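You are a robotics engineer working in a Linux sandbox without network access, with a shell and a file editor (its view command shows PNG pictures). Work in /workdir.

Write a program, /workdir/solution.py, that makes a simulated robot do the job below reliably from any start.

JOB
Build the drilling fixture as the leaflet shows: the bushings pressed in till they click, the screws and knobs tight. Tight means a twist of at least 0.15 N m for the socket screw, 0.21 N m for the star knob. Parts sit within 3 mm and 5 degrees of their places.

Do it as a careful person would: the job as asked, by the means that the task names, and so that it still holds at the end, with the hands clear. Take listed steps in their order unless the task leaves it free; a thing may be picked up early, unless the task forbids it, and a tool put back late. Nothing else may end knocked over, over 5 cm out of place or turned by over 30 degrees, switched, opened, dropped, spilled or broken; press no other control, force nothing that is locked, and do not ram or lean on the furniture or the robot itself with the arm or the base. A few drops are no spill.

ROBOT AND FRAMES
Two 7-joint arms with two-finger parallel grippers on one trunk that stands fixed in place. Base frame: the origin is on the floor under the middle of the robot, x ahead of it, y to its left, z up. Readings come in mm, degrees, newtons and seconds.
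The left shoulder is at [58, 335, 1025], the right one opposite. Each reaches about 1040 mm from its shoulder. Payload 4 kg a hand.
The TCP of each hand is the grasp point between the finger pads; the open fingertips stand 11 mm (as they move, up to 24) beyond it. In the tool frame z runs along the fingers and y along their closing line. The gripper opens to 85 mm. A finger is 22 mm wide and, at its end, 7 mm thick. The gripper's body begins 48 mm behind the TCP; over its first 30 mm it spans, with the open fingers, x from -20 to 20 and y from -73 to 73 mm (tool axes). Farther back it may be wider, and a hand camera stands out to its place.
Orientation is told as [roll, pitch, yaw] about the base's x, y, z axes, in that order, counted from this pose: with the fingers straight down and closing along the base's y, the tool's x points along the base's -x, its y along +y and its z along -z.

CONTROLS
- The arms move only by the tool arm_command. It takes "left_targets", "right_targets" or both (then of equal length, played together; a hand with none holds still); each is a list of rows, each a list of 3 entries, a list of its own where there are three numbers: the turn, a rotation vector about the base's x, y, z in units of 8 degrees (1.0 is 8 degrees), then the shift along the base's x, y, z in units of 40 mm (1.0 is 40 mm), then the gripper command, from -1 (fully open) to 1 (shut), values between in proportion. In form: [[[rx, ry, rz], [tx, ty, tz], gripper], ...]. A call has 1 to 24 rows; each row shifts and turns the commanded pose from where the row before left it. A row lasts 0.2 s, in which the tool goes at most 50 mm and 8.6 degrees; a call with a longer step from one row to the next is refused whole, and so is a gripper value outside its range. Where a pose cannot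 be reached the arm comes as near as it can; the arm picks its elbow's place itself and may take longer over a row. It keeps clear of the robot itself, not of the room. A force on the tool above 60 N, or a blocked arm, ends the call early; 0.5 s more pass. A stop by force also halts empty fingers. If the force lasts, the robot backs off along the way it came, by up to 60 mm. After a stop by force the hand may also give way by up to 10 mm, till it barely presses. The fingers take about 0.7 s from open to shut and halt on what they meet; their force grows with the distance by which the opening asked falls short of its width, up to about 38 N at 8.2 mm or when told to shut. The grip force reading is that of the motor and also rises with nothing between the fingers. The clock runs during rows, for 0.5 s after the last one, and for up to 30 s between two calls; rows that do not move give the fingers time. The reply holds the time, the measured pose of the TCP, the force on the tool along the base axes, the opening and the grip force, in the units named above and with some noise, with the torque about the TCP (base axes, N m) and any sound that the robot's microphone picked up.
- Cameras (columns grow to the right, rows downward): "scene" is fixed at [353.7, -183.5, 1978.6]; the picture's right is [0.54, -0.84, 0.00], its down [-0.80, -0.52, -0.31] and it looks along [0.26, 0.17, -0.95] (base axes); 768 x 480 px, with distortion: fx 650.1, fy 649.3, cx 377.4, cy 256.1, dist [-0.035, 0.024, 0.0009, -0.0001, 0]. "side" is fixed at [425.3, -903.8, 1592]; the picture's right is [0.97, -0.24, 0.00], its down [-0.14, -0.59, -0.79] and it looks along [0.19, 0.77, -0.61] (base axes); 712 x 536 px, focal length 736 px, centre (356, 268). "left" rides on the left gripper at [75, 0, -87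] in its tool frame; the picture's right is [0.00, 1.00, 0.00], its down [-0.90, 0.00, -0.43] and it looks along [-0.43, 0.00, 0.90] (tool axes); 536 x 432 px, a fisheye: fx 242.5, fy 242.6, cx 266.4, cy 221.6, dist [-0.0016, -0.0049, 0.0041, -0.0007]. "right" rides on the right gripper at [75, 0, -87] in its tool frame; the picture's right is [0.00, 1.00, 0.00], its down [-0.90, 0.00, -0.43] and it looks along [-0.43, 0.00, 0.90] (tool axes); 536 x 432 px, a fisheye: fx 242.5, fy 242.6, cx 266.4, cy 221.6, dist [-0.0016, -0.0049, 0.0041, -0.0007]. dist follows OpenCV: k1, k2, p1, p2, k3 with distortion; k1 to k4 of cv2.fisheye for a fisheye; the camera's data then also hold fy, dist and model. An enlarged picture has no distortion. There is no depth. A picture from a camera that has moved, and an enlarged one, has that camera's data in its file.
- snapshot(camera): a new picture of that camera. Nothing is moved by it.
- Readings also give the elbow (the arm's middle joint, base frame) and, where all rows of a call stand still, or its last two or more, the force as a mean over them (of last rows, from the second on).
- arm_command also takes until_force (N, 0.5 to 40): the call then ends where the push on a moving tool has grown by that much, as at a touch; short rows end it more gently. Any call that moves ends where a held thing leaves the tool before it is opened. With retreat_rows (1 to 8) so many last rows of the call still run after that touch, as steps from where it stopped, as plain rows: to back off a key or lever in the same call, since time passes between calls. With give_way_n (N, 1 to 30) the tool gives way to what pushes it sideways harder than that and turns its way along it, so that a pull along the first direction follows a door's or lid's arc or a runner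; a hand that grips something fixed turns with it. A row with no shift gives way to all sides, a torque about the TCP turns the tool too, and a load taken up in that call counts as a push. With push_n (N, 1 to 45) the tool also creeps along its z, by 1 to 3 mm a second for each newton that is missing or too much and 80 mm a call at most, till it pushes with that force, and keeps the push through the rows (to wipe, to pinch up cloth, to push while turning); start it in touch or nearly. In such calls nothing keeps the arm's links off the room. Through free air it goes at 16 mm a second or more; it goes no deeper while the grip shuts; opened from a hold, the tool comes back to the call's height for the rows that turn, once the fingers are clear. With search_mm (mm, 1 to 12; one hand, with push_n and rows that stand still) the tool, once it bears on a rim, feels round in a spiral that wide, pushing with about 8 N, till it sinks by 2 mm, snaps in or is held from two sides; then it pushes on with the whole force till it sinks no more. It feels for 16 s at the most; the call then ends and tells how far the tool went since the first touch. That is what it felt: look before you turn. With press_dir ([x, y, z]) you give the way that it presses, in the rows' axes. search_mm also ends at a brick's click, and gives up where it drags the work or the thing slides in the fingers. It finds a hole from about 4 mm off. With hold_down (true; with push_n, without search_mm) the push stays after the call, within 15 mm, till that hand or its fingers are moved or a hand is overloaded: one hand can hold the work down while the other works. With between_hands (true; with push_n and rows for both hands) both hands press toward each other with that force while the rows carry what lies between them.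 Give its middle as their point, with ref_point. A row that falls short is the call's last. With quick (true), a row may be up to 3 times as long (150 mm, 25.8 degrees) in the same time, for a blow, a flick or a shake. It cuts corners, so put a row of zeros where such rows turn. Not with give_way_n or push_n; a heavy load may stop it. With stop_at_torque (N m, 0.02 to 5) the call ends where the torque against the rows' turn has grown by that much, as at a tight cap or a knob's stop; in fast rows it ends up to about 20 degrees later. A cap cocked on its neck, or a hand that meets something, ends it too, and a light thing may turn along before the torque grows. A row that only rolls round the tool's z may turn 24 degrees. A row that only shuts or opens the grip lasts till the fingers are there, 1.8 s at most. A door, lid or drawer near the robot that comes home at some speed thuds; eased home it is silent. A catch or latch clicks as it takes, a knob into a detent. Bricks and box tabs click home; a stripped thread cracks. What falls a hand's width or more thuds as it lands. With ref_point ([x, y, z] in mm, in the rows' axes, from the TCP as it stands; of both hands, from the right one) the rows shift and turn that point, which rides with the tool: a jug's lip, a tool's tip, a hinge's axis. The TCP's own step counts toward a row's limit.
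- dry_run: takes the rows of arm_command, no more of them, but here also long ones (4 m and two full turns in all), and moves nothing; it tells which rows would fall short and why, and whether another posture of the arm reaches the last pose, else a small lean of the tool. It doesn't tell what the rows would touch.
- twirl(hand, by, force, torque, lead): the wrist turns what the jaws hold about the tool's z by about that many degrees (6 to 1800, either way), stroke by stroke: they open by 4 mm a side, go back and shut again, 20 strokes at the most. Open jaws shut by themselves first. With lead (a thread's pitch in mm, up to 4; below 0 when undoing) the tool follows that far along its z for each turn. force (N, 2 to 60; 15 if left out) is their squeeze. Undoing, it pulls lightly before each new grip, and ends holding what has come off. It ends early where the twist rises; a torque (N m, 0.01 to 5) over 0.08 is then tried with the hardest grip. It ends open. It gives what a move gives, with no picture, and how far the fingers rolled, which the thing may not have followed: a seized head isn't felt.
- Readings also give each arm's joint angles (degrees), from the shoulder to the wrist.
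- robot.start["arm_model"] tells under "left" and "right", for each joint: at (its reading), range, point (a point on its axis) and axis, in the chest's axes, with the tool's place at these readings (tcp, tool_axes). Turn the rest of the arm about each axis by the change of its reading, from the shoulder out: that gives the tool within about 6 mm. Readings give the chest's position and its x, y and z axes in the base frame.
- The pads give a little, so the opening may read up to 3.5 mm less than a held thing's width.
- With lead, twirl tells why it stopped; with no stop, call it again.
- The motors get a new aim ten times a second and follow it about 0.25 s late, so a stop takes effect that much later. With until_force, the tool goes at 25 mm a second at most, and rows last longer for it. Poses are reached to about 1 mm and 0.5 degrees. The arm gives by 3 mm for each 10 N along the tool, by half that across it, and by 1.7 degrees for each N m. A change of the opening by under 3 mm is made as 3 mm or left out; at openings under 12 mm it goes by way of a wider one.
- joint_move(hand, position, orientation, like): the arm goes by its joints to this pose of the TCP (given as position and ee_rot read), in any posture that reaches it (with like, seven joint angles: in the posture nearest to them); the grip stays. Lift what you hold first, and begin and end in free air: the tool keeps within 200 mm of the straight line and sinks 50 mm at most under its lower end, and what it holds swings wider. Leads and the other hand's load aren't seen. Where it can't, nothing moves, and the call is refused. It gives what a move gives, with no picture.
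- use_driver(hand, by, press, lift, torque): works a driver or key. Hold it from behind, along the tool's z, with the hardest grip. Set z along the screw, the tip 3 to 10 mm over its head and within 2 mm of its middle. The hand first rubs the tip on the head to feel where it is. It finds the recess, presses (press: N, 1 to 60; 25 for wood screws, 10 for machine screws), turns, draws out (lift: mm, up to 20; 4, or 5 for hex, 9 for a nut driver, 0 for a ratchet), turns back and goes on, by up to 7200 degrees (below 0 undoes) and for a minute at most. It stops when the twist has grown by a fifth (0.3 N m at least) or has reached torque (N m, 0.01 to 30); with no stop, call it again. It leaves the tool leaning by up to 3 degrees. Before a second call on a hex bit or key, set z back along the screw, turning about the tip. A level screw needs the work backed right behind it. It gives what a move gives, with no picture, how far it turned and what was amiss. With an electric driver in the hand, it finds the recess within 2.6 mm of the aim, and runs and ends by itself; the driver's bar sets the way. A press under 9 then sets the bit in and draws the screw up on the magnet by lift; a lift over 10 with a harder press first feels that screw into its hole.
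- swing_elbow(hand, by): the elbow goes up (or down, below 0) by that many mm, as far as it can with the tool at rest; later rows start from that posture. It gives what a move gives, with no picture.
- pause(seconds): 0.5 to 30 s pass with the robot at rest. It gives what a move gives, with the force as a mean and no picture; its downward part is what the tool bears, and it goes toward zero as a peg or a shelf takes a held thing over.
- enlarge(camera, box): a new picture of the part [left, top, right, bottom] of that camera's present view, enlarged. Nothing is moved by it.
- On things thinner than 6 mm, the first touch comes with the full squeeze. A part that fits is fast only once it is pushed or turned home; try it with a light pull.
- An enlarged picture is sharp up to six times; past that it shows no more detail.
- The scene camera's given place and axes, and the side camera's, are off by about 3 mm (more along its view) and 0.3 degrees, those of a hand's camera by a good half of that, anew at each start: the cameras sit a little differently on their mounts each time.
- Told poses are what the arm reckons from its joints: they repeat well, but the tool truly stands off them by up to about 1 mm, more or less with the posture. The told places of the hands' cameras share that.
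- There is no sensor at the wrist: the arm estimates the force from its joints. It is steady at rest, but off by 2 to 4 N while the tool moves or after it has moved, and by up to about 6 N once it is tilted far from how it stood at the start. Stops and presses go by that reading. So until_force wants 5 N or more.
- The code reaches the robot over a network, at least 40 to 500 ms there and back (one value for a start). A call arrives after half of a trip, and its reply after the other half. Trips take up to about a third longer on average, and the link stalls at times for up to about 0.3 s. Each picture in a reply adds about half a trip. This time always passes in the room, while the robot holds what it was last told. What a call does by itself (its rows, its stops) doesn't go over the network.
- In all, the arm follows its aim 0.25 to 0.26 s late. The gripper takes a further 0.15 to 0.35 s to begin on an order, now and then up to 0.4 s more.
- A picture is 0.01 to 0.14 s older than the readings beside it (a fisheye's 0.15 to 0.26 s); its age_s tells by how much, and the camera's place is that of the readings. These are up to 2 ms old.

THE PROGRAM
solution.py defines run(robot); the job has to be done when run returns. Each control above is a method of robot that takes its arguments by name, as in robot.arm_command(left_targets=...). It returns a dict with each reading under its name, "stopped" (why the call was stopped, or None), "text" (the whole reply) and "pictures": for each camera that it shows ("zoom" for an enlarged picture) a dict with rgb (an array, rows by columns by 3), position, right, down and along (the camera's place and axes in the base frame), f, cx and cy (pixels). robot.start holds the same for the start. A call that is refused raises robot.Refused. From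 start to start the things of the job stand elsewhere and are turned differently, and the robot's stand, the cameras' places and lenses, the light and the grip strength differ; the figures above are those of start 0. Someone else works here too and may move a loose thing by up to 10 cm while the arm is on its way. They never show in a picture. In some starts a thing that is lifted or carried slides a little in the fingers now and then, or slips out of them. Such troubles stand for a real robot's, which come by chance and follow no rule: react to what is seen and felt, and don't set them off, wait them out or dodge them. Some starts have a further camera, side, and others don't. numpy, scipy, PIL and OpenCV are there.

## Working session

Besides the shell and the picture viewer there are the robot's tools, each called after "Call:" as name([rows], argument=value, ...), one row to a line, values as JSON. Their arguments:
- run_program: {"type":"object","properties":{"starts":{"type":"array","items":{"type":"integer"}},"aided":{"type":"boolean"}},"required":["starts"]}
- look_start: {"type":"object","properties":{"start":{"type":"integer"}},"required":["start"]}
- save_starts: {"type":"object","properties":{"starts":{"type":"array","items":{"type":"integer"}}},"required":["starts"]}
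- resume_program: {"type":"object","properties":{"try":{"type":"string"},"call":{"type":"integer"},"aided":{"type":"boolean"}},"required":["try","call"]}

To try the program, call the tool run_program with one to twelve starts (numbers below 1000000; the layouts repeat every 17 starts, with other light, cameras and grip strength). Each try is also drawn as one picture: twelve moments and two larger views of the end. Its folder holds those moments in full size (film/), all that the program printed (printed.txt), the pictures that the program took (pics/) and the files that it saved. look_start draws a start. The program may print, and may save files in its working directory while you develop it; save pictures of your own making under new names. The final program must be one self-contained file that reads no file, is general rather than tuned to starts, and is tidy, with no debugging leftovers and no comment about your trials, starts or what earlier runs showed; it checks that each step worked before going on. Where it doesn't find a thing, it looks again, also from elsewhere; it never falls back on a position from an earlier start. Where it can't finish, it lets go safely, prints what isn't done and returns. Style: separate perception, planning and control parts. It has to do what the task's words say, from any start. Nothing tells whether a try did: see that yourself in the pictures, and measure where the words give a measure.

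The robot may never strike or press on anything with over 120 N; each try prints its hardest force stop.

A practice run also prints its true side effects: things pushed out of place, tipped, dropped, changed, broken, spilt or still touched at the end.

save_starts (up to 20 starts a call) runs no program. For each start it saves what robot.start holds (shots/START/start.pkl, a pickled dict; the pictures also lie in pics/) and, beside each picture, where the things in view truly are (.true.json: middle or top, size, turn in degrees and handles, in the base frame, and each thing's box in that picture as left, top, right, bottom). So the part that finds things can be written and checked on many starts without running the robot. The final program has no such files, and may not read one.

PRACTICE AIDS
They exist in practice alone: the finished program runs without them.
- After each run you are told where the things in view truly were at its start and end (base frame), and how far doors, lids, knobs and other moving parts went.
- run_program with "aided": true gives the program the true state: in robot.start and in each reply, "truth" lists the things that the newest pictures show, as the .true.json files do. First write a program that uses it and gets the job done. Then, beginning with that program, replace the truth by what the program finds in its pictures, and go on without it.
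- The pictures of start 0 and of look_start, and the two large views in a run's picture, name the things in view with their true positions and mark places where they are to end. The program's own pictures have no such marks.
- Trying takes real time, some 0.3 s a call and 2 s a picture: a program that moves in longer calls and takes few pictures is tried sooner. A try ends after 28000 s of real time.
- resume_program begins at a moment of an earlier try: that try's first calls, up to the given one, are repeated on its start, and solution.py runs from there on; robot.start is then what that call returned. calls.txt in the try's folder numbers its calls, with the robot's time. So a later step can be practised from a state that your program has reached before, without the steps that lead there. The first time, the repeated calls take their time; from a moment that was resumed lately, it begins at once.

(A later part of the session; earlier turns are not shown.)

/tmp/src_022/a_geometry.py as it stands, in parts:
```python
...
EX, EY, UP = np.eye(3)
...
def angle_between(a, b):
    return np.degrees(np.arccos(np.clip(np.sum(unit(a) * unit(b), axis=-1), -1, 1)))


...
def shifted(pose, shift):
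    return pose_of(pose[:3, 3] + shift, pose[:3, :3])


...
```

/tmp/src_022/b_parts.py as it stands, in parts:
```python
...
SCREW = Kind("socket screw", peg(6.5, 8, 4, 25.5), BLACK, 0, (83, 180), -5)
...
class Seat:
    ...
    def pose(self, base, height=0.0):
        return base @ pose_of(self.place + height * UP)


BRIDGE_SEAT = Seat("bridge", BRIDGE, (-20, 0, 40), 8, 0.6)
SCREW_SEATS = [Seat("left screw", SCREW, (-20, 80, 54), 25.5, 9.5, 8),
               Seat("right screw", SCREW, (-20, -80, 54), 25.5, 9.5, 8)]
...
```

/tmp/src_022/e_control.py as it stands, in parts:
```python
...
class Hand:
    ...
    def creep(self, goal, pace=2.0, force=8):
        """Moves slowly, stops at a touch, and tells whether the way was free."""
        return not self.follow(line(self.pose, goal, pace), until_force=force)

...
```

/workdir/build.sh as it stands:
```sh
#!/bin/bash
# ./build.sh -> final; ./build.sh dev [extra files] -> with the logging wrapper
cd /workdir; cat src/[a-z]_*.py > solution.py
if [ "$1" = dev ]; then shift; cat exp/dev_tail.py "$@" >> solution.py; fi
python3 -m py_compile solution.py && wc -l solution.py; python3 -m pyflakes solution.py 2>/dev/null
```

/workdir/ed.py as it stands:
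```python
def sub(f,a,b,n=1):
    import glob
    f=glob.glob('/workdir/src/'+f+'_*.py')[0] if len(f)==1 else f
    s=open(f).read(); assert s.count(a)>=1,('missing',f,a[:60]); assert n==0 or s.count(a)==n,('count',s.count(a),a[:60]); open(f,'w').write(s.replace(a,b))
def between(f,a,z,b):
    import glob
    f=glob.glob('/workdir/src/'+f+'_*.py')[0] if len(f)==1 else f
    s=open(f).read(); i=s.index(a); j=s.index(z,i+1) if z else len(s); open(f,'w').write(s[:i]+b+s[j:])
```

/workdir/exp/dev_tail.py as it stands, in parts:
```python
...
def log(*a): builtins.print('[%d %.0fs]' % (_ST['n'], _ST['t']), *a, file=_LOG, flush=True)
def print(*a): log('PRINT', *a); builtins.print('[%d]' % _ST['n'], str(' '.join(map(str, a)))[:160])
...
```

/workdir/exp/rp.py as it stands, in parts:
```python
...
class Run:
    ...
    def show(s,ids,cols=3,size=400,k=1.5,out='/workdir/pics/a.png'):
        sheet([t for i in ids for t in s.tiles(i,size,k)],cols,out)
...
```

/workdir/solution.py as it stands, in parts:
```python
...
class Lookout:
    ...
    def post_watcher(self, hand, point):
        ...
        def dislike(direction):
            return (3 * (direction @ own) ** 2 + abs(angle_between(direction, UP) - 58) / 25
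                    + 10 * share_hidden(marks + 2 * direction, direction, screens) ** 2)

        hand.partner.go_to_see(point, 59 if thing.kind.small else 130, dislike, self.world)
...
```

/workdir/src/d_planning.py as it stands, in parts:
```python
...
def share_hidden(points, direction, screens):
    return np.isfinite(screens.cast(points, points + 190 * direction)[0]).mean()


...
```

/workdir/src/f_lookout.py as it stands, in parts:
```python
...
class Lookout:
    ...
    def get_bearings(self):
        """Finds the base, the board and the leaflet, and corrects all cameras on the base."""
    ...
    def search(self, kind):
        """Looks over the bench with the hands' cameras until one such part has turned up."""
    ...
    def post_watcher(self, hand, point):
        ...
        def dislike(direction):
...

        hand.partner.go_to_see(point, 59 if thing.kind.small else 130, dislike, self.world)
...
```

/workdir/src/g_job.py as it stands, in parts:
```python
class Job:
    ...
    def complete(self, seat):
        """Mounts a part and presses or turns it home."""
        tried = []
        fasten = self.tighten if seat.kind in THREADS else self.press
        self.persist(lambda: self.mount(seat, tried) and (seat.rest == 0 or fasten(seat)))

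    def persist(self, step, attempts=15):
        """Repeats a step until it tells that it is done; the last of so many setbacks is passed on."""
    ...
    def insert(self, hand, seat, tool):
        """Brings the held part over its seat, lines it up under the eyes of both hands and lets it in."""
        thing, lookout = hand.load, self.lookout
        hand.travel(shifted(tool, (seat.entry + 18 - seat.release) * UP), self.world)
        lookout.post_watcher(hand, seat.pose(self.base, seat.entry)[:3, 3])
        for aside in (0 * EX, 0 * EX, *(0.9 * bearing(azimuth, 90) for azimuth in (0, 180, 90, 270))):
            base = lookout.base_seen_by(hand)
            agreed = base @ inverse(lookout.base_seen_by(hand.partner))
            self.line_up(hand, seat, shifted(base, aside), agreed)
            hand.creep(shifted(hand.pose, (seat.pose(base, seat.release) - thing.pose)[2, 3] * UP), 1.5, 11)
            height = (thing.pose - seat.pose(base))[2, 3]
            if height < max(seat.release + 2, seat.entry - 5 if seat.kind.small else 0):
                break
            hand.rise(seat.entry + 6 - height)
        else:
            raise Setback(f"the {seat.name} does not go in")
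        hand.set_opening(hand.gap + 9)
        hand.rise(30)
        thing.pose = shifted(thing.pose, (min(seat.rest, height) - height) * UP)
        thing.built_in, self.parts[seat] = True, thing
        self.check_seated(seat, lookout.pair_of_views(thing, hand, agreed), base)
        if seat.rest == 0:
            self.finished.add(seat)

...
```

View /workdir/pics/a.png

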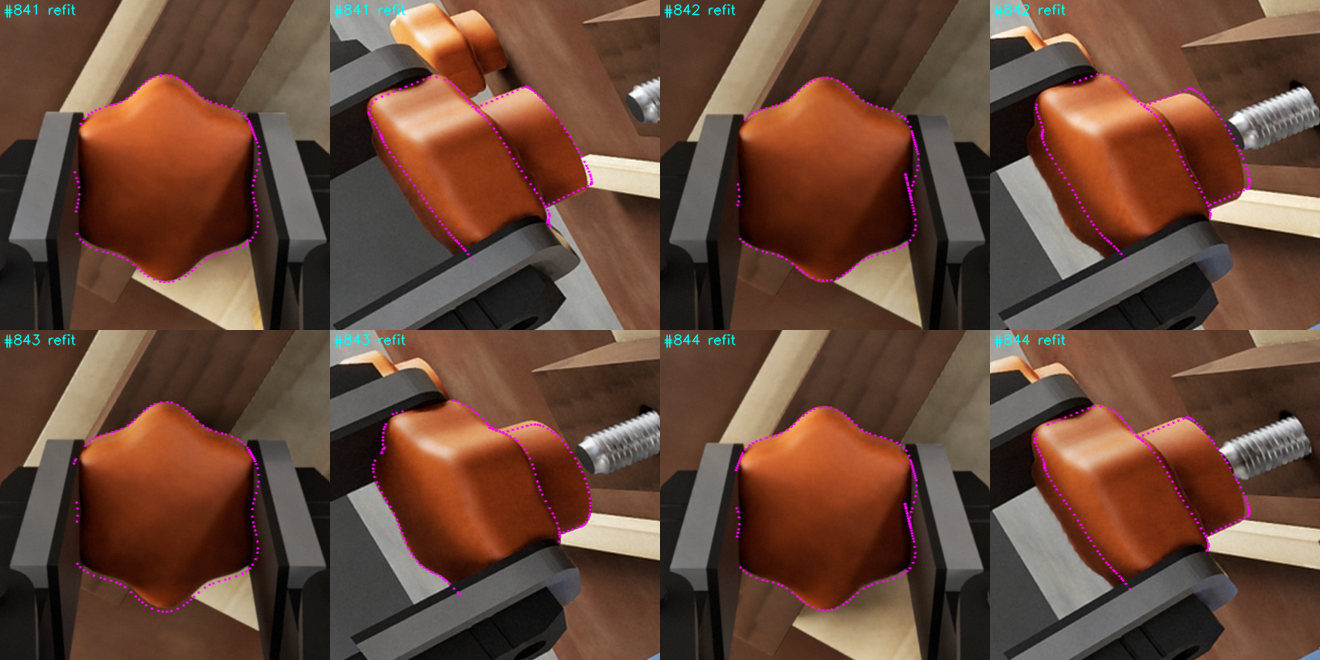

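```bash
cd /workdir; export OMP_NUM_THREADS=1; PYTHONPATH=. python3 - <<'E'
from ed import *
sub('f','''            return (3 * (direction @ own) ** 2 + abs(angle_between(direction, UP) - 58) / 25
                    + 10 * share_hidden(marks + 2 * direction, direction, screens) ** 2)
''','''            return (3 * (direction @ own) ** 2 + np.interp(angle_between(direction, UP), (0, 60, 70), (2.3, 0, 1.5))
                    + 10 * share_hidden(marks + 2 * direction, direction, screens) ** 3)
''')
E
(python3 exp/watch2.py knob pin green screw fence & J=1 python3 exp/mock.py 6 0 > /tmp/m.txt; wait); cat /tmp/m.txt; W=150 ./L 022_start210 60 215 | grep -E "refit bridge|PRINT|fit base|STOP" | head -30
```

```text
fence left 0:0.77/45/60/327 1:0.79/65/61/277 2:0.78/55/61/277 3:0.78/55/61/277 5:0.77/45/60/327 6:0.77/45/60/327 7:0.91/54/46/386 8:0.75/57/61/277 14:0.91/54/46/386 15:0.78/55/61/277 16:0.78/55/61/277
fence right 4:0.77/46/61/327 9:0.77/46/61/327 10:0.77/46/61/327 11:0.77/46/61/327 12:0.77/46/61/327
green bushing right 0:0.75/77/46/330 1:0.63/75/46/330 2:0.59/72/46/330 3:0.58/72/46/330 4:0.63/75/46/330 5:0.75/77/46/330 6:0.75/77/46/330 7:0.75/77/46/330 8:0.63/75/46/330 9:0.63/75/46/330 10:0.63/75/46/330 11:0.63/75/46/330 12:0.63/75/46/330 14:0.75/77/46/330 15:0.58/72/46/330 16:0.58/72/46/330
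socket screw left 0:1.00/67/61/270 0:0.92/67/61/220 3:0.96/67/61/220 4:0.96/67/61/220 5:0.91/123/46/219 5:0.92/67/61/220 7:1.00/67/61/270 7:1.00/67/61/270 8:0.91/123/46/219 9:0.96/67/61/220 12:0.96/67/61/220 12:1.00/77/61/220 14:0.72/104/61/271 15:1.00/85/61/220 16:1.00/77/61/220
socket screw right 1:1.00/68/61/220 1:0.93/67/61/270 2:1.00/77/61/220 2:1.00/77/61/220 3:0.93/67/61/270 4:0.93/78/15/328 6:0.98/85/61/220 6:1.00/68/61/270 8:0.93/67/61/270 9:0.93/67/61/270 10:1.00/77/61/220 10:0.93/76/61/220 11:0.88/114/61/220 11:1.00/68/61/270 14:1.00/77/61/220 15:0.94/78/15/328 16:0.75/109/61/221
star knob left 0:0.76/83/61/331 0:0.91/55/61/270 2:0.73/73/61/331 3:0.63/79/61/331 3:0.74/73/61/331 4:0.81/48/61/270 5:0.76/83/61/331 5:0.91/55/61/270 6:0.76/83/61/331 6:0.91/55/61/270 7:0.71/91/61/331 7:0.74/73/61/331 8:0.81/48/61/270 9:0.81/48/61/270 10:0.81/48/61/270 11:0.81/48/61/270 14:0.71/91/61/331 14:0.92/56/61/270 15:0.63/79/61/331 15:0.74/73/61/331 16:0.63/79/61/331
star knob right 1:0.70/83/61/331 1:0.70/83/61/331 2:0.70/74/61/331 4:0.76/56/61/270 8:0.70/83/61/331 9:0.70/83/61/331 10:0.76/56/61/270 11:0.70/74/61/331 12:0.70/83/61/331 12:0.70/83/61/331 16:0.70/83/61/331
stop pin right 0:0.58/53/61/330 1:0.58/80/61/331 2:0.61/62/71/331 3:0.62/62/71/331 4:0.66/53/61/330 5:0.58/53/61/330 6:0.58/53/61/330 7:0.71/48/61/330 8:0.58/80/61/331 9:0.58/80/61/331 10:0.58/80/61/331 11:0.75/78/46/330 12:0.58/80/61/331 14:0.71/48/61/330 15:0.62/62/71/331 16:0.75/78/46/330
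== 6/0 picks 12 rows 2699 49s
   bridge [774. 298. 756.] l c2.1 l15/20 w32 fit 0s
   socket screw [550. -62. 754.] r c3.0 l19/60 w13 fit 0s
   socket screw [ 817. -207.  755.] r ROUGH4.0 c5.4 l18/18 w14 [ 656. -343.  757.] 0s
   push socket screw [0. 0. 0.] [-88.   0.   0.] True
Setback: the fingers cannot get at the socket screw.
   socket screw [ 729. -207.  755.] r ROUGH1.4 c2.2 l0/0 w35 [590. -14. 757.] 0s
   socket screw [590.  -5. 755.] r c3.6 l44/40 w13 fit 0s
== 0/0 picks 12 rows 2704 54s
   socket screw [890. -52. 746.] r ROUGH3.4 c5.0 l32/17 w34 [590.   4. 757.] 0s
   socket screw [590.  -5. 755.] l c3.5 l44/40 w13 fit 0s
   socket screw [ 617. -113.  755.] r c0.8 l6/5 w13 [590.   4. 757.] 0s
   socket screw [590.  -5. 755.] l c3.4 l45/40 w13 fit 0s
[85] #188 refit bridge 0.97 [774.4 297.4 750. ] t5.5 y174.5 d[ 0. -0. 0.01] a0.0
[101] #195 fit base [725.2 -49.9 749.9] t0.0 y-0.1 d[-0.36 0.36 0.08] a0.1
[102] #196 fit base [724.9 -51.3 747.8] t0.1 y-0.1 d[-0.61 -0.99 -2.05] a0.1
[104] #197 refit bridge 0.82 [706.1 -48.7 816.2] t1.7 y-0.3 d[1.21 1.31 0.38] a1.6
[119] #198 refit bridge 0.80 [705.4 -50.7 801.7] t0.6 y0.3 d[ 0.22 -0.43 0.6 ] a0.6
[125] #199 refit bridge 0.82 [705.4 -49.7 801.9] t0.4 y-0.2 d[0.06 0.01 0.09] a0.3
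[129] #200 fit base [725.1 -50.3 749.9] t0.0 y-0.1 d[-0.5 -0.03 0. ] a0.0
[130] #201 fit base [725. -51.4 747.8] t0.2 y-0.1 d[-0.5 -1.12 -2.04] a0.2
[132] #202 refit bridge 0.84 [705.5 -50.2 798.5] t0.3 y-0.3 d[0.02 0.27 0.28] a0.2
[147] #203 refit bridge 0.82 [704.7 -51. 802. ] t0.0 y0.2 d[ 0.02 -0.01 -0.08] a0.2
[162] #204 refit bridge 0.81 [705.6 -49.5 802.2] t0.3 y-0.3 d[-0.1 -0.28 0.05] a0.1
[177] #205 refit bridge 0.84 [705.8 -50.7 801.9] t0.2 y-0.1 d[ 0.18 -0.22 0.07] a0.1
[184] #206 refit bridge 0.84 [705.7 -50. 802.5] t0.1 y-0.1 d[0.42 0.21 0.33] a0.0
[188] #207 fit base [725.6 -50.1 749.6] t0.0 y-0.0 d[ 0.03 0.22 -0.23] a0.1
[189] #208 fit base [725. -51.4 747.8] t0.2 y-0.1 d[-0.49 -1.1 -2.02] a0.2
[191] #209 refit bridge 0.83 [706.5 -50.6 797.6] t0.2 y-0.0 d[0.88 0.07 0.69] a0.2
[200] #210 refit bridge 0.86 [706.3 -49.9 801.2] t0.2 y-0.1 d[-0.04 -0.03 -0.17] a0.1
[204] #211 fit base [725.3 -50. 749.8] t0.0 y-0.0 d[-0.26 0.28 -0.03] a0.1
[205] #212 fit base [725.1 -51.5 747.8] t0.2 y-0.1 d[-0.45 -1.14 -2.06] a0.2
[207] #213 refit bridge 0.81 [705.9 -50.2 797.9] t0.1 y-0.1 d[-0.3 0.09 0.71] a0.3
```

```bash
cd /workdir; export OMP_NUM_THREADS=1; W=170 ./L 022_start210 100 216 a | sed -E 's/ q \[[^]]*\]//' | grep -E "uf11|refit bridge|SEATED|^\[(10[6-9]|11[0-6])\]"; python3 - <<'E'
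exec(open('/workdir/exp/rp.py').read())
R=Run('022_start210'); R.show([199,213],cols=2,size=600)
E
```

```text
[104] #197 refit bridge 0.82 [706.1 -48.7 816.2] t1.7 y-0.3 d[1.21 1.31 0.38] a1.6
[106] . arm_c l 1 [704.6, -64.7, 837.4] [-1.4, 21.0, 89.4] F [-0.3, -0.6, -2.8] g 31.9 
[107] . arm_c l 2 [704.2, -65.1, 826.5] [-1.2, 20.5, 89.4] F [-0.5, -0.4, -3.8] g 31.9 
[108] . arm_c l 1 [704.4, -65.1, 827.7] [-1.2, 20.5, 89.9] F [-0.6, -0.3, -3.2] g 31.9 
[109] . arm_c l 1 [704.1, -65.5, 826.8] [-1.2, 20.5, 89.9] F [-0.6, -0.3, -3.4] g 31.9 
[110] . arm_c l 1 [705.0, -64.6, 828.0] [-1.7, 20.5, 89.2] F [-1.1, -0.7, -3.5] g 31.9 
[111] . arm_c l 1 [704.0, -65.1, 826.2] [-1.2, 20.6, 89.4] F [-1.0, -1.2, -3.7] g 31.9 
[112] . arm_c l 1 [705.2, -64.9, 827.3] [-1.1, 20.7, 89.9] F [-0.5, -1.9, -4.0] g 31.9 
[113] . arm_c l 1 [704.5, -65.0, 827.6] [-1.7, 20.7, 89.2] F [-0.8, -1.7, -4.2] g 31.9 
[114] . arm_c l 1 [704.3, -65.5, 826.6] [-1.0, 20.3, 90.0] F [-1.1, -2.1, -3.9] g 31.9 
[115] . arm_c l 1 [704.4, -64.2, 828.2] [-1.6, 20.3, 89.3] F [-0.9, -1.3, -3.6] g 31.9 
[116] . arm_c l 1 [704.5, -65.2, 826.5] [-1.1, 21.0, 90.0] F [-0.4, -1.6, -3.0] g 31.9 
[116] >> measure_load left
[119] #198 refit bridge 0.80 [705.4 -50.7 801.7] t0.6 y0.3 d[ 0.22 -0.43 0.6 ] a0.6
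[125] #199 refit bridge 0.82 [705.4 -49.7 801.9] t0.4 y-0.2 d[0.06 0.01 0.09] a0.3
[126] . arm_c l 8 uf11 [704.8, -64.8, 821.4] [-1.1, 20.6, 89.5] F [-3.2, 0.9, 4.1] g 31.9 
[132] #202 refit bridge 0.84 [705.5 -50.2 798.5] t0.3 y-0.3 d[0.02 0.27 0.28] a0.2
[147] #203 refit bridge 0.82 [704.7 -51. 802. ] t0.0 y0.2 d[ 0.02 -0.01 -0.08] a0.2
[162] #204 refit bridge 0.81 [705.6 -49.5 802.2] t0.3 y-0.3 d[-0.1 -0.28 0.05] a0.1
[177] #205 refit bridge 0.84 [705.8 -50.7 801.9] t0.2 y-0.1 d[ 0.18 -0.22 0.07] a0.1
[184] #206 refit bridge 0.84 [705.7 -50. 802.5] t0.1 y-0.1 d[0.42 0.21 0.33] a0.0
[185] . arm_c l 8 uf11 [705.4, -65.4, 821.9] [-0.5, 20.5, 89.9] F [-3.2, 1.1, 5.3] g 31.9 
[191] #209 refit bridge 0.83 [706.5 -50.6 797.6] t0.2 y-0.0 d[0.88 0.07 0.69] a0.2
[200] #210 refit bridge 0.86 [706.3 -49.9 801.2] t0.2 y-0.1 d[-0.04 -0.03 -0.17] a0.1
[201] . arm_c l 8 uf11 [705.3, -65.2, 821.5] [-0.8, 20.3, 89.7] F [-2.0, 1.2, 6.2] g 31.9 
[207] #213 refit bridge 0.81 [705.9 -50.2 797.9] t0.1 y-0.1 d[-0.3 0.09 0.71] a0.3
```

View /workdir/pics/a.png

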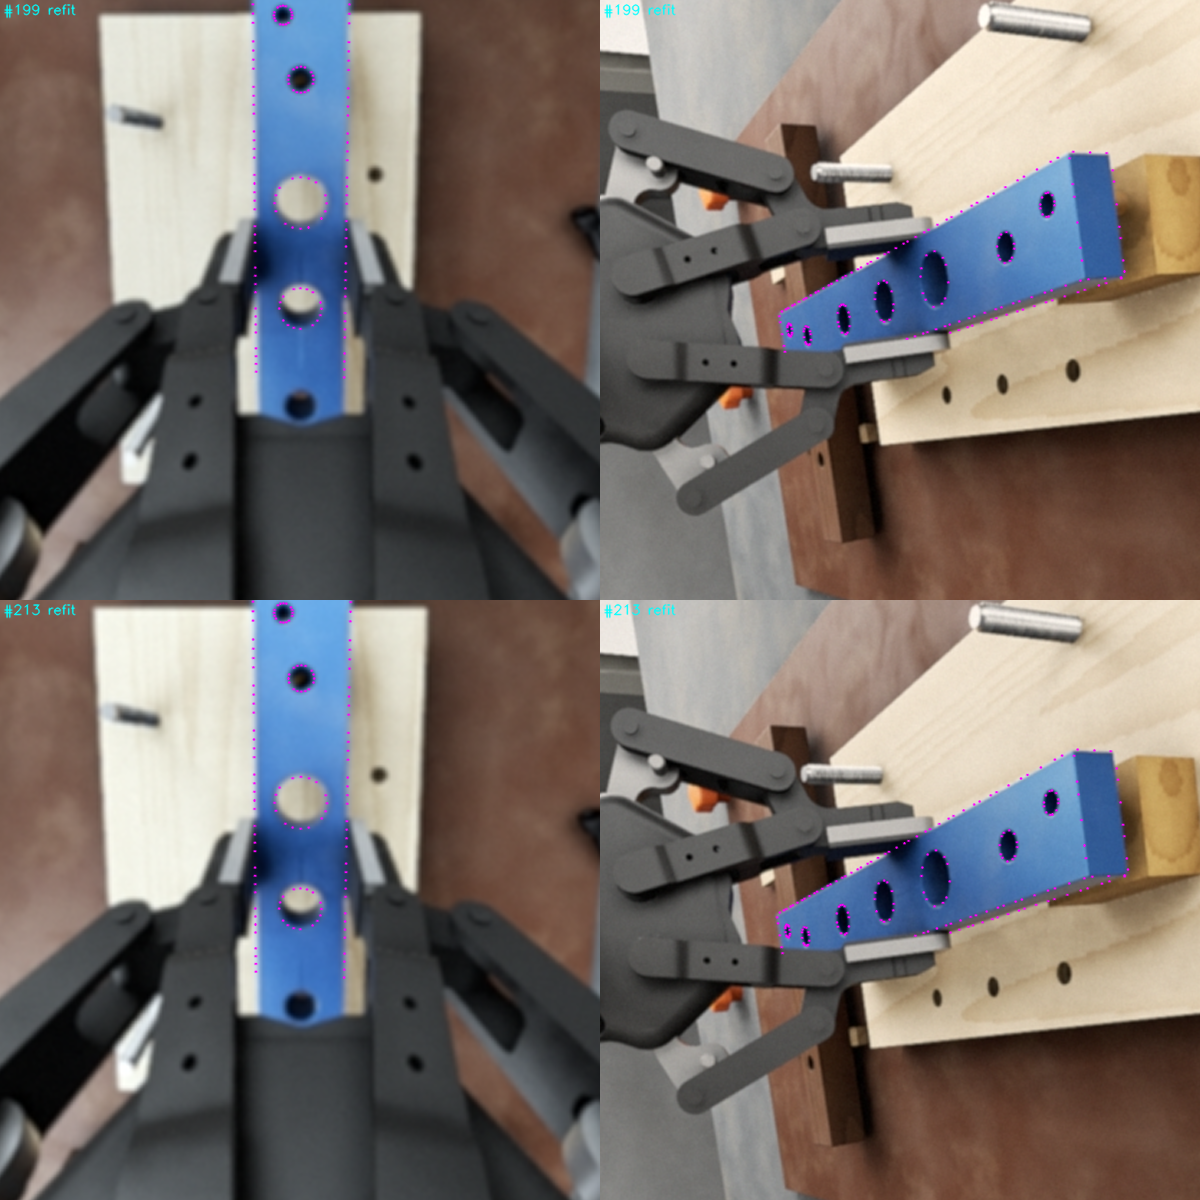

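```bash
cd /workdir; grep -E "^\[(12[1-7]|18[1-6]|20[1-2]|20[7-9]|21[0-9]) " runs/022_start210/log.txt | grep -vE ">>|fit base" | sed -E 's/ q \[[^]]*\]//' | cut -c1-260
```

```text
[121 240s]    . arm_c l 1  [704.1, -64.8, 826.8] [-1.0, 20.5, 89.4] F [-0.7, -1.3, -3.2] T [0.11, -0.16, 0.0] g 31.9  
[122 240s]    . arm_c l 1  [704.3, -64.7, 826.9] [-1.0, 20.5, 89.5] F [-0.7, -1.2, -3.3] T [0.1, -0.17, 0.0] g 31.9  
[125 241s]   #199 refit bridge 0.82 [705.4 -49.7 801.9] t0.4 y-0.2 d[0.06 0.01 0.09] a0.3 (0.2s)
[126 244s]    . arm_c l 8 {'until_force': 11} [704.8, -64.8, 821.4] [-1.1, 20.6, 89.5] F [-3.2, 0.9, 4.1] T [0.01, -0.13, -0.01] g 31.9  
[127 245s]    . arm_c l 3  [704.5, -65.5, 823.3] [-0.9, 20.5, 89.5] F [-1.1, -0.9, -2.9] T [0.04, -0.23, -0.04] g 31.9  
[181 281s]    . arm_c l 1  [704.9, -65.2, 827.7] [-0.3, 20.4, 90.0] F [-0.1, -0.8, -2.5] T [0.14, -0.15, -0.07] g 31.9  
[184 282s]   #206 refit bridge 0.84 [705.7 -50.  802.5] t0.1 y-0.1 d[0.42 0.21 0.33] a0.0 (0.2s)
[185 285s]    . arm_c l 8 {'until_force': 11} [705.4, -65.4, 821.9] [-0.5, 20.5, 89.9] F [-3.2, 1.1, 5.3] T [0.08, -0.14, -0.06] g 31.9  
[186 286s]    . arm_c l 3  [705.4, -65.6, 822.4] [-0.3, 20.4, 90.0] F [-0.4, -0.6, -2.8] T [0.06, -0.12, -0.03] g 31.9  
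[201 296s]    . arm_c l 8 {'until_force': 11} [705.3, -65.2, 821.5] [-0.8, 20.3, 89.7] F [-2.0, 1.2, 6.2] T [-0.1, -0.06, -0.14] g 31.9  
[202 297s]    . arm_c l 3  [705.0, -65.4, 822.7] [-0.7, 20.0, 89.9] F [0.7, -1.1, -2.0] T [0.01, -0.05, -0.04] g 31.9  
[207 298s]   #213 refit bridge 0.81 [705.9 -50.2 797.9] t0.1 y-0.1 d[-0.3   0.09  0.71] a0.3 (0.2s)
[209 300s]    . arm_c l 1  [703.4, -65.5, 826.5] [-0.7, 20.1, 89.9] F [0.0, -0.8, -2.8] T [0.01, -0.05, -0.05] g 31.9  
[210 301s]    . arm_c l 1  [703.4, -65.6, 827.2] [-0.7, 20.1, 89.9] F [-0.1, -0.7, -2.7] T [0.01, -0.06, -0.04] g 31.9  
[211 301s]    . arm_c l 1  [704.5, -64.1, 827.8] [-0.7, 20.1, 89.9] F [-0.6, -0.5, -2.6] T [-0.04, -0.14, -0.03] g 31.9  
[212 303s]    . arm_c l 1  [703.2, -64.9, 827.4] [-0.1, 20.2, 90.0] F [0.0, -0.1, -2.7] T [-0.07, -0.05, -0.06] g 31.9  
[213 304s]    . arm_c l 1  [703.3, -65.1, 826.4] [-0.7, 20.1, 89.9] F [0.5, -0.9, -2.7] T [0.1, 0.0, -0.06] g 31.9  
[214 305s]    . arm_c l 1  [703.6, -65.7, 827.4] [-0.7, 20.2, 89.9] F [0.3, -0.9, -2.8] T [0.08, -0.03, -0.04] g 31.9  
[215 306s]    . arm_c l 1  [704.0, -65.3, 827.6] [-0.5, 19.7, 90.4] F [0.0, -1.0, -3.3] T [0.11, -0.08, -0.07] g 31.9  
[216 307s]    . arm_c l 1  [703.1, -65.2, 826.8] [-0.7, 20.3, 89.8] F [0.8, -1.1, -3.4] T [0.11, 0.09, -0.08] g 31.9  
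[217 308s]    . arm_c l 1  [703.8, -64.6, 826.8] [-0.5, 19.8, 89.9] F [0.3, -1.3, -3.2] T [0.18, 0.02, -0.08] g 31.9  
[218 308s]    . arm_c l 1  [703.6, -64.8, 826.7] [-0.5, 19.9, 89.9] F [0.4, -1.2, -3.3] T [0.18, 0.02, -0.08] g 31.9  
```

```bash
cd /workdir; python3 - <<'E'
import glob,re,collections
import numpy as np
tot=collections.Counter();bad=[]
for f in sorted(glob.glob('runs/0[12]*/log.txt')):
    if f<'runs/016': continue
    kind=None;prev=None
    for l in open(f):
        m=re.search(r'>> insert (left|right) (.*)',l)
        if m: kind=m[2].split()[-1]
        g=re.search(r'\. arm_c (\w) (\d+) (\{.*?\})? ?(\[.*?\]) \[.*?\] F (\[.*?\])',l)
        if g:
            p,F=np.array(eval(g[4])),np.array(eval(g[5]))
            if g[3] and "': 11" in g[3]:
                want=int(g[2])*1.5;d=prev[0][2]-p[2];tot[kind]+=1
                if d<want-4: bad.append((kind,f[5:17],l.split()[0],'%.0f/%.0f'%(d,want),(F-prev[1]).round(),'STOP' in l))
            prev=p,F
print(tot)
for b in sorted(bad,key=lambda b:b[:2]): print(*b)
E
```

```text
Counter({'bushing': 89, 'fence': 54, 'screw': 51, 'knob': 51, 'bridge': 37, 'pin': 23})
bridge 016_start28/ [230 6/12 [-3. -2.  9.] False
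bridge 016_start28/ [245 7/12 [-0. -3. -0.] True
bridge 016_start28/ [262 4/12 [-0. -2.  2.] True
bridge 017_start25/ [135 6/12 [-2.  0.  9.] False
bridge 022_start210 [126 6/12 [-2.  2.  7.] False
bridge 022_start210 [185 6/12 [-3.  2.  8.] False
bridge 022_start210 [201 5/12 [-2.  1.  9.] False
bridge 022_start215 [232 6/12 [0. 0. 2.] True
bushing 016_start17/ [639 6/14 [-0. -0.  1.] True
bushing 016_start17/ [655 6/14 [ 0. -0.  2.] True
bushing 016_start17/ [668 6/14 [ 0. -0.  1.] True
bushing 016_start17/ [687 5/14 [-0.  0.  1.] True
bushing 016_start17/ [700 5/12 [ 0. -1.  2.] True
bushing 017_start25/ [694 6/14 [-1.  0.  1.] True
bushing 017_start30/ [578 6/12 [0. 0. 1.] True
bushing 017_start30/ [749 6/14 [-0. -1. -0.] True
bushing 017_start32/ [794 6/14 [-0. -1.  0.] True
bushing 017_start41/ [652 5/12 [-3. -3.  8.] False
bushing 018_start23/ [684 7/14 [-0. -0.  1.] True
bushing 018_start23/ [698 5/14 [-4. -2.  9.] False
bushing 018_start23/ [715 6/12 [-0. -0.  1.] True
bushing 020_start109 [409 6/12 [2. 0. 0.] True
fence 017_start29/ [885 7/36 [-2.  0.  3.] True
fence 017_start30/ [839 7/36 [-2. -0. -0.] True
fence 018_start36/ [1142 11/36 [  5.  -6. -30.] True
fence 022_start210 [1131 7/36 [-0. -0.  0.] True
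knob 016_start17/ [1193 5/12 [-3.  3.  7.] False
knob 018_start23/ [1207 5/12 [-3.  4.  6.] False
knob 018_start23/ [1223 5/12 [-1.  2.  8.] False
knob 018_start23/ [1236 4/12 [-1. -0.  9.] False
pin 016_start19/ [966 5/14 [0. 0. 0.] True
screw 022_start209 [403 5/21 [-0. -0.  2.] True
```

```bash
cd /workdir; cat > exp/short.py <<'E'


# ---- practice only: bridge and screws ----
def _build(self):
    self.lookout.get_bearings()
    self.complete(BRIDGE_SEAT)
    for seat in SCREW_SEATS: self.persist(partial(self.mount, seat, []))
Job.build = _build
E
bash build.sh dev exp/short.py
```

```text
2378 solution.py
```

Call:
run_program(starts=[227,244,261,219,236,221])

```text
start 227: the program ran to its end; ended at 779 s after 459 calls; force stops 0; side effects: none; picture: runs/023_start227/film.png
truly, at the start (base frame, mm): bushing bridge middle [774.0, 298.0, 757.0], turned 85.0 degrees; fixture fence middle [715.0, 132.0, 767.0], turned 0.0 degrees; stop pin middle [747.0, -245.0, 773.0], turned -90.0 degrees; socket screw middle [818.0, -207.0, 754.0], turned 55.0 degrees; socket screw middle [550.0, -62.0, 754.0], turned 120.0 degrees; star knob middle [855.0, 292.0, 762.0], turned 125.0 degrees; star knob middle [711.0, 366.0, 753.0], turned -96.0 degrees; red drill bushing middle [705.0, -245.0, 770.0], turned -90.0 degrees; yellow drill bushing middle [610.0, -245.0, 770.0], turned -90.0 degrees; green drill bushing middle [657.0, -245.0, 770.0], turned -90.0 degrees; hinge box middle [610.0, -685.0, 748.0], turned -6.0 degrees; shelf pin box middle [715.0, -690.0, 749.0], turned 5.0 degrees; drilling fixture base middle [725.0, -50.0, 777.0], turned -90.0 degrees; fixture parts board middle [715.0, -50.0, 769.0], turned -90.0 degrees
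truly, at the end (base frame, mm): bushing bridge middle [705.0, -50.0, 796.0], turned -90.0 degrees; fixture fence middle [715.0, 132.0, 767.0], turned 0.0 degrees; stop pin middle [747.0, -245.0, 773.0], turned -90.0 degrees; socket screw middle [705.0, 30.0, 801.0], turned -120.0 degrees; socket screw middle [705.0, -130.0, 801.0], turned -85.0 degrees; star knob middle [855.0, 292.0, 762.0], turned 125.0 degrees; star knob middle [711.0, 366.0, 753.0], turned -96.0 degrees; red drill bushing middle [705.0, -245.0, 770.0], turned -90.0 degrees; yellow drill bushing middle [610.0, -245.0, 770.0], turned -90.0 degrees; green drill bushing middle [657.0, -245.0, 770.0], turned -90.0 degrees; hinge box middle [610.0, -685.0, 748.0], turned -6.0 degrees
[166] Setback: the socket screw is not between the fingers.
[255] Setback: the fingers cannot get at the socket screw.
[459] Not done: left screw, right screw, red bushing, yellow bushing, green bushing, fence, left knob, right knob, stop pin.
[459] real 989 cpu 202 sim 778 MB 440

start 244: the program ran to its end; ended at 703 s after 425 calls; force stops 0; side effects: none; picture: runs/023_start244/film.png
truly, at the start (base frame, mm): bushing bridge middle [774.0, 298.0, 757.0], turned 85.0 degrees; fixture fence middle [715.0, 132.0, 767.0], turned 0.0 degrees; stop pin middle [747.0, -245.0, 773.0], turned -90.0 degrees; socket screw middle [818.0, -207.0, 754.0], turned 55.0 degrees; socket screw middle [550.0, -62.0, 754.0], turned 120.0 degrees; star knob middle [855.0, 292.0, 762.0], turned 125.0 degrees; star knob middle [711.0, 366.0, 753.0], turned -96.0 degrees; red drill bushing middle [705.0, -245.0, 770.0], turned -90.0 degrees; yellow drill bushing middle [610.0, -245.0, 770.0], turned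 -90.0 degrees; green drill bushing middle [657.0, -245.0, 770.0], turned -90.0 degrees; t-handle hex key middle [760.0, -335.0, 812.0], turned -90.0 degrees; fixture parts board middle [715.0, -50.0, 769.0], turned -90.0 degrees; drilling fixture base middle [725.0, -50.0, 777.0], turned -90.0 degrees
truly, at the end (base frame, mm): bushing bridge middle [705.0, -51.0, 796.0], turned -90.0 degrees; fixture fence middle [715.0, 131.0, 767.0], turned 0.0 degrees; stop pin middle [747.0, -246.0, 773.0], turned -90.0 degrees; socket screw middle [704.0, -131.0, 801.0], turned -148.0 degrees; socket screw middle [705.0, 29.0, 801.0], turned -95.0 degrees; star knob middle [855.0, 291.0, 762.0], turned 125.0 degrees; star knob middle [711.0, 366.0, 753.0], turned -96.0 degrees; red drill bushing middle [705.0, -246.0, 770.0], turned -90.0 degrees; yellow drill bushing middle [610.0, -246.0, 770.0], turned -90.0 degrees; green drill bushing middle [657.0, -246.0, 770.0], turned -90.0 degrees; hinge box middle [610.0, -685.0, 748.0], turned -6.0 degrees
[284] Setback: the fingers cannot get at the socket screw.
[425] Not done: left screw, right screw, red bushing, yellow bushing, green bushing, fence, left knob, right knob, stop pin.
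[425] real 1037 cpu 283 sim 702 MB 452

start 261: the program ran to its end; ended at 611 s after 374 calls; force stops 0; side effects: none; picture: runs/023_start261/film.png
truly, at the start (base frame, mm): bushing bridge middle [774.0, 298.0, 757.0], turned 85.0 degrees; fixture fence middle [715.0, 132.0, 767.0], turned 0.0 degrees; stop pin middle [747.0, -245.0, 773.0], turned -90.0 degrees; socket screw middle [818.0, -207.0, 754.0], turned 55.0 degrees; socket screw middle [550.0, -62.0, 754.0], turned 120.0 degrees; star knob middle [855.0, 292.0, 762.0], turned 125.0 degrees; star knob middle [711.0, 366.0, 753.0], turned -96.0 degrees; red drill bushing middle [705.0, -245.0, 770.0], turned -90.0 degrees; yellow drill bushing middle [610.0, -245.0, 770.0], turned -90.0 degrees; green drill bushing middle [657.0, -245.0, 770.0], turned -90.0 degrees; t-handle hex key middle [760.0, -335.0, 812.0], turned -90.0 degrees; fixture parts board middle [715.0, -50.0, 769.0], turned -90.0 degrees; drilling fixture base middle [725.0, -50.0, 777.0], turned -90.0 degrees
truly, at the end (base frame, mm): bushing bridge middle [704.0, -50.0, 796.0], turned -90.0 degrees; fixture fence middle [715.0, 132.0, 767.0], turned 0.0 degrees; stop pin middle [747.0, -245.0, 773.0], turned -90.0 degrees; socket screw middle [705.0, -130.0, 801.0], turned -125.0 degrees; socket screw middle [704.0, 30.0, 801.0], turned -153.0 degrees; star knob middle [855.0, 292.0, 762.0], turned 125.0 degrees; star knob middle [711.0, 366.0, 753.0], turned -96.0 degrees; red drill bushing middle [705.0, -245.0, 770.0], turned -90.0 degrees; yellow drill bushing middle [610.0, -245.0, 770.0], turned -90.0 degrees; green drill bushing middle [657.0, -245.0, 770.0], turned -90.0 degrees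; hinge box middle [610.0, -685.0, 748.0], turned -6.0 degrees
[227] Setback: the fingers cannot get at the socket screw.
[374] Not done: left screw, right screw, red bushing, yellow bushing, green bushing, fence, left knob, right knob, stop pin.
[374] real 787 cpu 167 sim 610 MB 429

start 219: the program ran to its end; ended at 740 s after 421 calls; force stops 0; side effects: none; picture: runs/023_start219/film.png
truly, at the start (base frame, mm): bushing bridge middle [835.0, 281.0, 754.0], turned 113.0 degrees; fixture fence middle [715.0, 82.0, 767.0], turned 0.0 degrees; stop pin middle [747.0, -295.0, 773.0], turned -90.0 degrees; socket screw middle [856.0, -315.0, 754.0], turned 50.0 degrees; socket screw middle [655.0, -383.0, 754.0], turned -63.0 degrees; star knob middle [598.0, 242.0, 762.0], turned -35.0 degrees; star knob middle [591.0, 306.0, 753.0], turned 14.0 degrees; red drill bushing middle [705.0, -295.0, 770.0], turned -90.0 degrees; yellow drill bushing middle [610.0, -295.0, 770.0], turned -90.0 degrees; green drill bushing middle [657.0, -295.0, 770.0], turned -90.0 degrees; t-handle hex key middle [760.0, -385.0, 812.0], turned -90.0 degrees; fixture parts board middle [715.0, -100.0, 769.0], turned -90.0 degrees; drilling fixture base middle [725.0, -100.0, 777.0], turned -90.0 degrees
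truly, at the end (base frame, mm): bushing bridge middle [705.0, -100.0, 796.0], turned -90.0 degrees; fixture fence middle [715.0, 82.0, 767.0], turned 0.0 degrees; stop pin middle [747.0, -295.0, 773.0], turned -90.0 degrees; socket screw middle [705.0, -20.0, 801.0], turned 72.0 degrees; socket screw middle [705.0, -180.0, 801.0], turned -137.0 degrees; star knob middle [598.0, 242.0, 762.0], turned -35.0 degrees; star knob middle [591.0, 306.0, 753.0], turned 14.0 degrees; red drill bushing middle [705.0, -295.0, 770.0], turned -90.0 degrees; yellow drill bushing middle [610.0, -295.0, 770.0], turned -90.0 degrees; green drill bushing middle [657.0, -295.0, 770.0], turned -90.0 degrees
[421] Not done: left screw, right screw, red bushing, yellow bushing, green bushing, fence, left knob, right knob, stop pin.
[421] real 955 cpu 222 sim 739 MB 426

start 236: the program ran to its end; ended at 966 s after 614 calls; force stops 0; side effects: none; picture: runs/023_start236/film.png
truly, at the start (base frame, mm): bushing bridge middle [835.0, 281.0, 754.0], turned 113.0 degrees; fixture fence middle [715.0, 82.0, 767.0], turned 0.0 degrees; stop pin middle [747.0, -295.0, 773.0], turned -90.0 degrees; socket screw middle [856.0, -315.0, 754.0], turned 50.0 degrees; socket screw middle [655.0, -383.0, 754.0], turned -63.0 degrees; star knob middle [598.0, 242.0, 762.0], turned -35.0 degrees; star knob middle [591.0, 306.0, 753.0], turned 14.0 degrees; red drill bushing middle [705.0, -295.0, 770.0], turned -90.0 degrees; yellow drill bushing middle [610.0, -295.0, 770.0], turned -90.0 degrees; green drill bushing middle [657.0, -295.0, 770.0], turned -90.0 degrees; t-handle hex key middle [760.0, -385.0, 812.0], turned -90.0 degrees; fixture parts board middle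 [715.0, -100.0, 769.0], turned -90.0 degrees; drilling fixture base middle [725.0, -100.0, 777.0], turned -90.0 degrees
truly, at the end (base frame, mm): bushing bridge middle [704.0, -100.0, 796.0], turned -90.0 degrees; fixture fence middle [715.0, 82.0, 767.0], turned 0.0 degrees; stop pin middle [747.0, -295.0, 773.0], turned -90.0 degrees; socket screw middle [705.0, -20.0, 801.0], turned -77.0 degrees; socket screw middle [705.0, -180.0, 801.0], turned -149.0 degrees; star knob middle [598.0, 242.0, 762.0], turned -35.0 degrees; star knob middle [591.0, 306.0, 753.0], turned 14.0 degrees; red drill bushing middle [705.0, -295.0, 770.0], turned -90.0 degrees; yellow drill bushing middle [610.0, -295.0, 770.0], turned -90.0 degrees; green drill bushing middle [657.0, -295.0, 770.0], turned -90.0 degrees
[319] Setback: the socket screw is not between the fingers.
[360] Setback: the socket screw is not where it was seen.
[614] Not done: left screw, right screw, red bushing, yellow bushing, green bushing, fence, left knob, right knob, stop pin.
[614] real 1192 cpu 205 sim 965 MB 427

start 221: the program ran to its end; ended at 641 s after 373 calls; force stops 0; side effects: none; picture: runs/023_start221/film.png
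truly, at the start (base frame, mm): bushing bridge middle [549.0, 48.0, 756.0], turned 86.0 degrees; fixture fence middle [622.0, 346.0, 757.0], turned 106.0 degrees; stop pin middle [747.0, -245.0, 773.0], turned -90.0 degrees; socket screw middle [617.0, -113.0, 754.0], turned -148.0 degrees; socket screw middle [891.0, -53.0, 745.0], turned -162.0 degrees; star knob middle [851.0, 196.0, 762.0], turned 81.0 degrees; star knob middle [720.0, 246.0, 762.0], turned -137.0 degrees; red drill bushing middle [705.0, -245.0, 770.0], turned -90.0 degrees; yellow drill bushing middle [610.0, -245.0, 770.0], turned -90.0 degrees; green drill bushing middle [657.0, -245.0, 770.0], turned -90.0 degrees; t-handle hex key middle [760.0, -335.0, 812.0], turned -90.0 degrees; drilling fixture base middle [725.0, -50.0, 777.0], turned -90.0 degrees; fixture parts board middle [715.0, -50.0, 769.0], turned -90.0 degrees
truly, at the end (base frame, mm): bushing bridge middle [704.0, -50.0, 796.0], turned -90.0 degrees; fixture fence middle [622.0, 346.0, 757.0], turned 106.0 degrees; stop pin middle [747.0, -245.0, 773.0], turned -90.0 degrees; socket screw middle [705.0, -130.0, 801.0], turned 135.0 degrees; socket screw middle [704.0, 30.0, 801.0], turned 135.0 degrees; star knob middle [851.0, 196.0, 762.0], turned 81.0 degrees; star knob middle [720.0, 246.0, 762.0], turned -137.0 degrees; red drill bushing middle [705.0, -245.0, 770.0], turned -90.0 degrees; yellow drill bushing middle [610.0, -245.0, 770.0], turned -90.0 degrees; green drill bushing middle [657.0, -245.0, 770.0], turned -90.0 degrees; hinge box middle [610.0, -685.0, 748.0], turned -6.0 degrees
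[373] Not done: left screw, right screw, red bushing, yellow bushing, green bushing, fence, left knob, right knob, stop pin.
[373] real 754 cpu 127 sim 640 MB 368
```

```bash
cd /workdir; for s in 236 244; do echo == $s; grep -E "plan_transfer socket|PRINT Setback|STOP|>> search|until_force': (11|20)" runs/023_start$s/log.txt | sed -E 's/ q \[[^]]*\]//; s/ T \[[^]]*\]//' | cut -c1-175 | awk '/plan_transfer/{n++; if(n%2==1) next} {print}'; done; grep -c measure_load runs/023_start236/log.txt
```

```text
== 236
[168 326s]    . arm_c r 8 {'until_force': 11} [705.0, -100.6, 822.8] [-0.5, 0.2, 90.0] F [-3.9, -2.6, 7.0] g 32.0  
[189 346s]    . arm_c r 8 {'until_force': 11} [705.6, -100.8, 822.4] [0.6, 0.1, 89.9] F [-0.2, 0.5, -1.2] g 32.0 STOP stopped in row 8 (right hand): the force on the tool chan
[251 402s]    . arm_c r 8 {'until_force': 11} [706.0, -100.3, 823.6] [-0.3, 0.4, 90.2] F [-4.2, -1.7, 6.2] g 32.0  
[270 420s]    . arm_c r 8 {'until_force': 11} [704.7, -100.7, 817.7] [0.1, 0.2, 90.0] F [0.9, -2.4, -0.7] g 32.0  
[304 477s]   #334 plan_transfer socket screw right c3.6 fit=0 exact=0 w34.4/39.4 pick [ 858.1 -316.   775.7] t164.0 y6.0 put [591.5 -46.2 777.7] t164.0 y-19.3 (6.5s)
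[319 507s]    . arm_c r 8  [858.3, -315.5, 814.8] [-0.1, 16.2, -174.6] F [0.0, 0.6, 0.1] g 0.0 STOP stopped in row 8 (right hand): the held thing left the tool; the commanded 
[319 507s] PRINT Setback: the socket screw is not between the fingers.
[360 581s] PRINT Setback: the socket screw is not where it was seen.
[392 594s]   #421 plan_transfer socket screw right c2.4 fit=0 exact=0 w34.3/39.3 pick [ 863.1 -303.6  776. ] t156.0 y-18.0 put [599.3 -45.9 775.7] t173.9 y-0.1 (5.7s)
[442 693s]   #460 plan_transfer socket screw right c3.5 fit=1 exact=1 w13.0/22.0 pick [588.7 -71.2 775.6] t135.8 y-90.0 put [700.6 -37.3 832. ] t140.0 y75.1 (0.7s)
[482 764s]    . arm_c r 14 {'until_force': 11} [699.9, -38.6, 833.0] [-3.0, 42.4, -107.0] F [0.5, 1.3, 0.8] g 11.6  
[505 788s]   #504 plan_transfer socket screw right c1.8 fit=0 exact=0 w13.0/18.1 pick [ 648.7 -383.3  781.4] t163.3 y1.3 put [589.7 -51.6 783.3] t162.8 y88.0 (7.4s)
[548 861s]   #541 plan_transfer socket screw right c3.5 fit=1 exact=1 w13.0/22.0 pick [589.1 -72.1 775.5] t135.5 y-90.4 put [ 696.5 -195.5  832. ] t140.0 y60.1 (0.7s)
[599 942s]    . arm_c r 14 {'until_force': 11} [694.5, -196.9, 832.1] [2.9, 42.6, -117.9] F [-1.2, 1.3, 2.6] g 11.6  
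== 244
[146 335s]    . arm_c l 8 {'until_force': 11} [704.9, -24.3, 820.8] [0.0, 20.3, 90.0] F [-0.6, 0.5, 9.4] g 31.9  
[160 344s]    . arm_c l 8 {'until_force': 11} [705.0, -24.3, 815.2] [0.2, 20.4, 90.0] F [0.8, -1.9, -0.3] g 31.9  
[202 380s]   #288 plan_transfer socket screw right c2.8 fit=1 exact=1 w13.0/22.0 pick [561.6 -79.4 776.7] t147.7 y-55.7 put [705.   10.7 827.7] t130.0 y89.9 (0.4s)
[234 421s]    . arm_c r 14 {'until_force': 11} [704.8, 10.2, 827.1] [0.8, 47.2, -90.1] F [0.3, 2.5, 2.8] g 13.3  
[277 475s]   #343 plan_transfer socket screw right c5.7 fit=0 exact=0 w13.6/24.1 pick [ 794.8 -194.   779.2] t162.2 y-56.3 put [ 638.3 -370.7  781.2] t162.1 y13.0 (14.1s)
[282 506s]    . arm_c r 24 {'until_force': 20} [750.8, -202.6, 777.2] [-0.3, 14.9, 179.9] F [2.9, 2.7, 0.2] g 0.0  
[284 509s] PRINT Setback: the fingers cannot get at the socket screw.
[322 565s]   #401 plan_transfer socket screw right c2.6 fit=0 exact=0 w34.2/39.2 pick [ 757.1 -205.7  773.5] t180.0 y-90.0 put [ 654.3 -353.2  775.5] t179.8 y-30.1 (11.1s)
[371 629s]   #449 plan_transfer socket screw right c3.5 fit=1 exact=1 w13.0/22.0 pick [ 646.3 -377.8  775.4] t135.7 y-120.7 put [ 700.2 -147.3  831.9] t140.0 y74.9 (0.8s)
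[409 680s]    . arm_c r 14 {'until_force': 11} [700.1, -147.7, 834.5] [-1.8, 37.8, -106.1] F [1.6, 3.2, 2.4] g 11.5  
16
```

```bash
cd /workdir; PYTHONPATH=. python3 - <<'E'
from ed import *
sub('g','''            hand.creep(shifted(hand.pose, (seat.pose(base, seat.release) - thing.pose)[2, 3] * UP), 1.5, 11)
''','''            hand.creep(shifted(hand.pose, (seat.pose(base, seat.release) - thing.pose)[2, 3] * UP), 1.5,
                       11 if seat.kind is SCREW else 20)
''')
E
bash build.sh dev exp/drops2.py; rm -rf /tmp/src_024; cp -r src /tmp/src_024
```

```text
2401 solution.py
```

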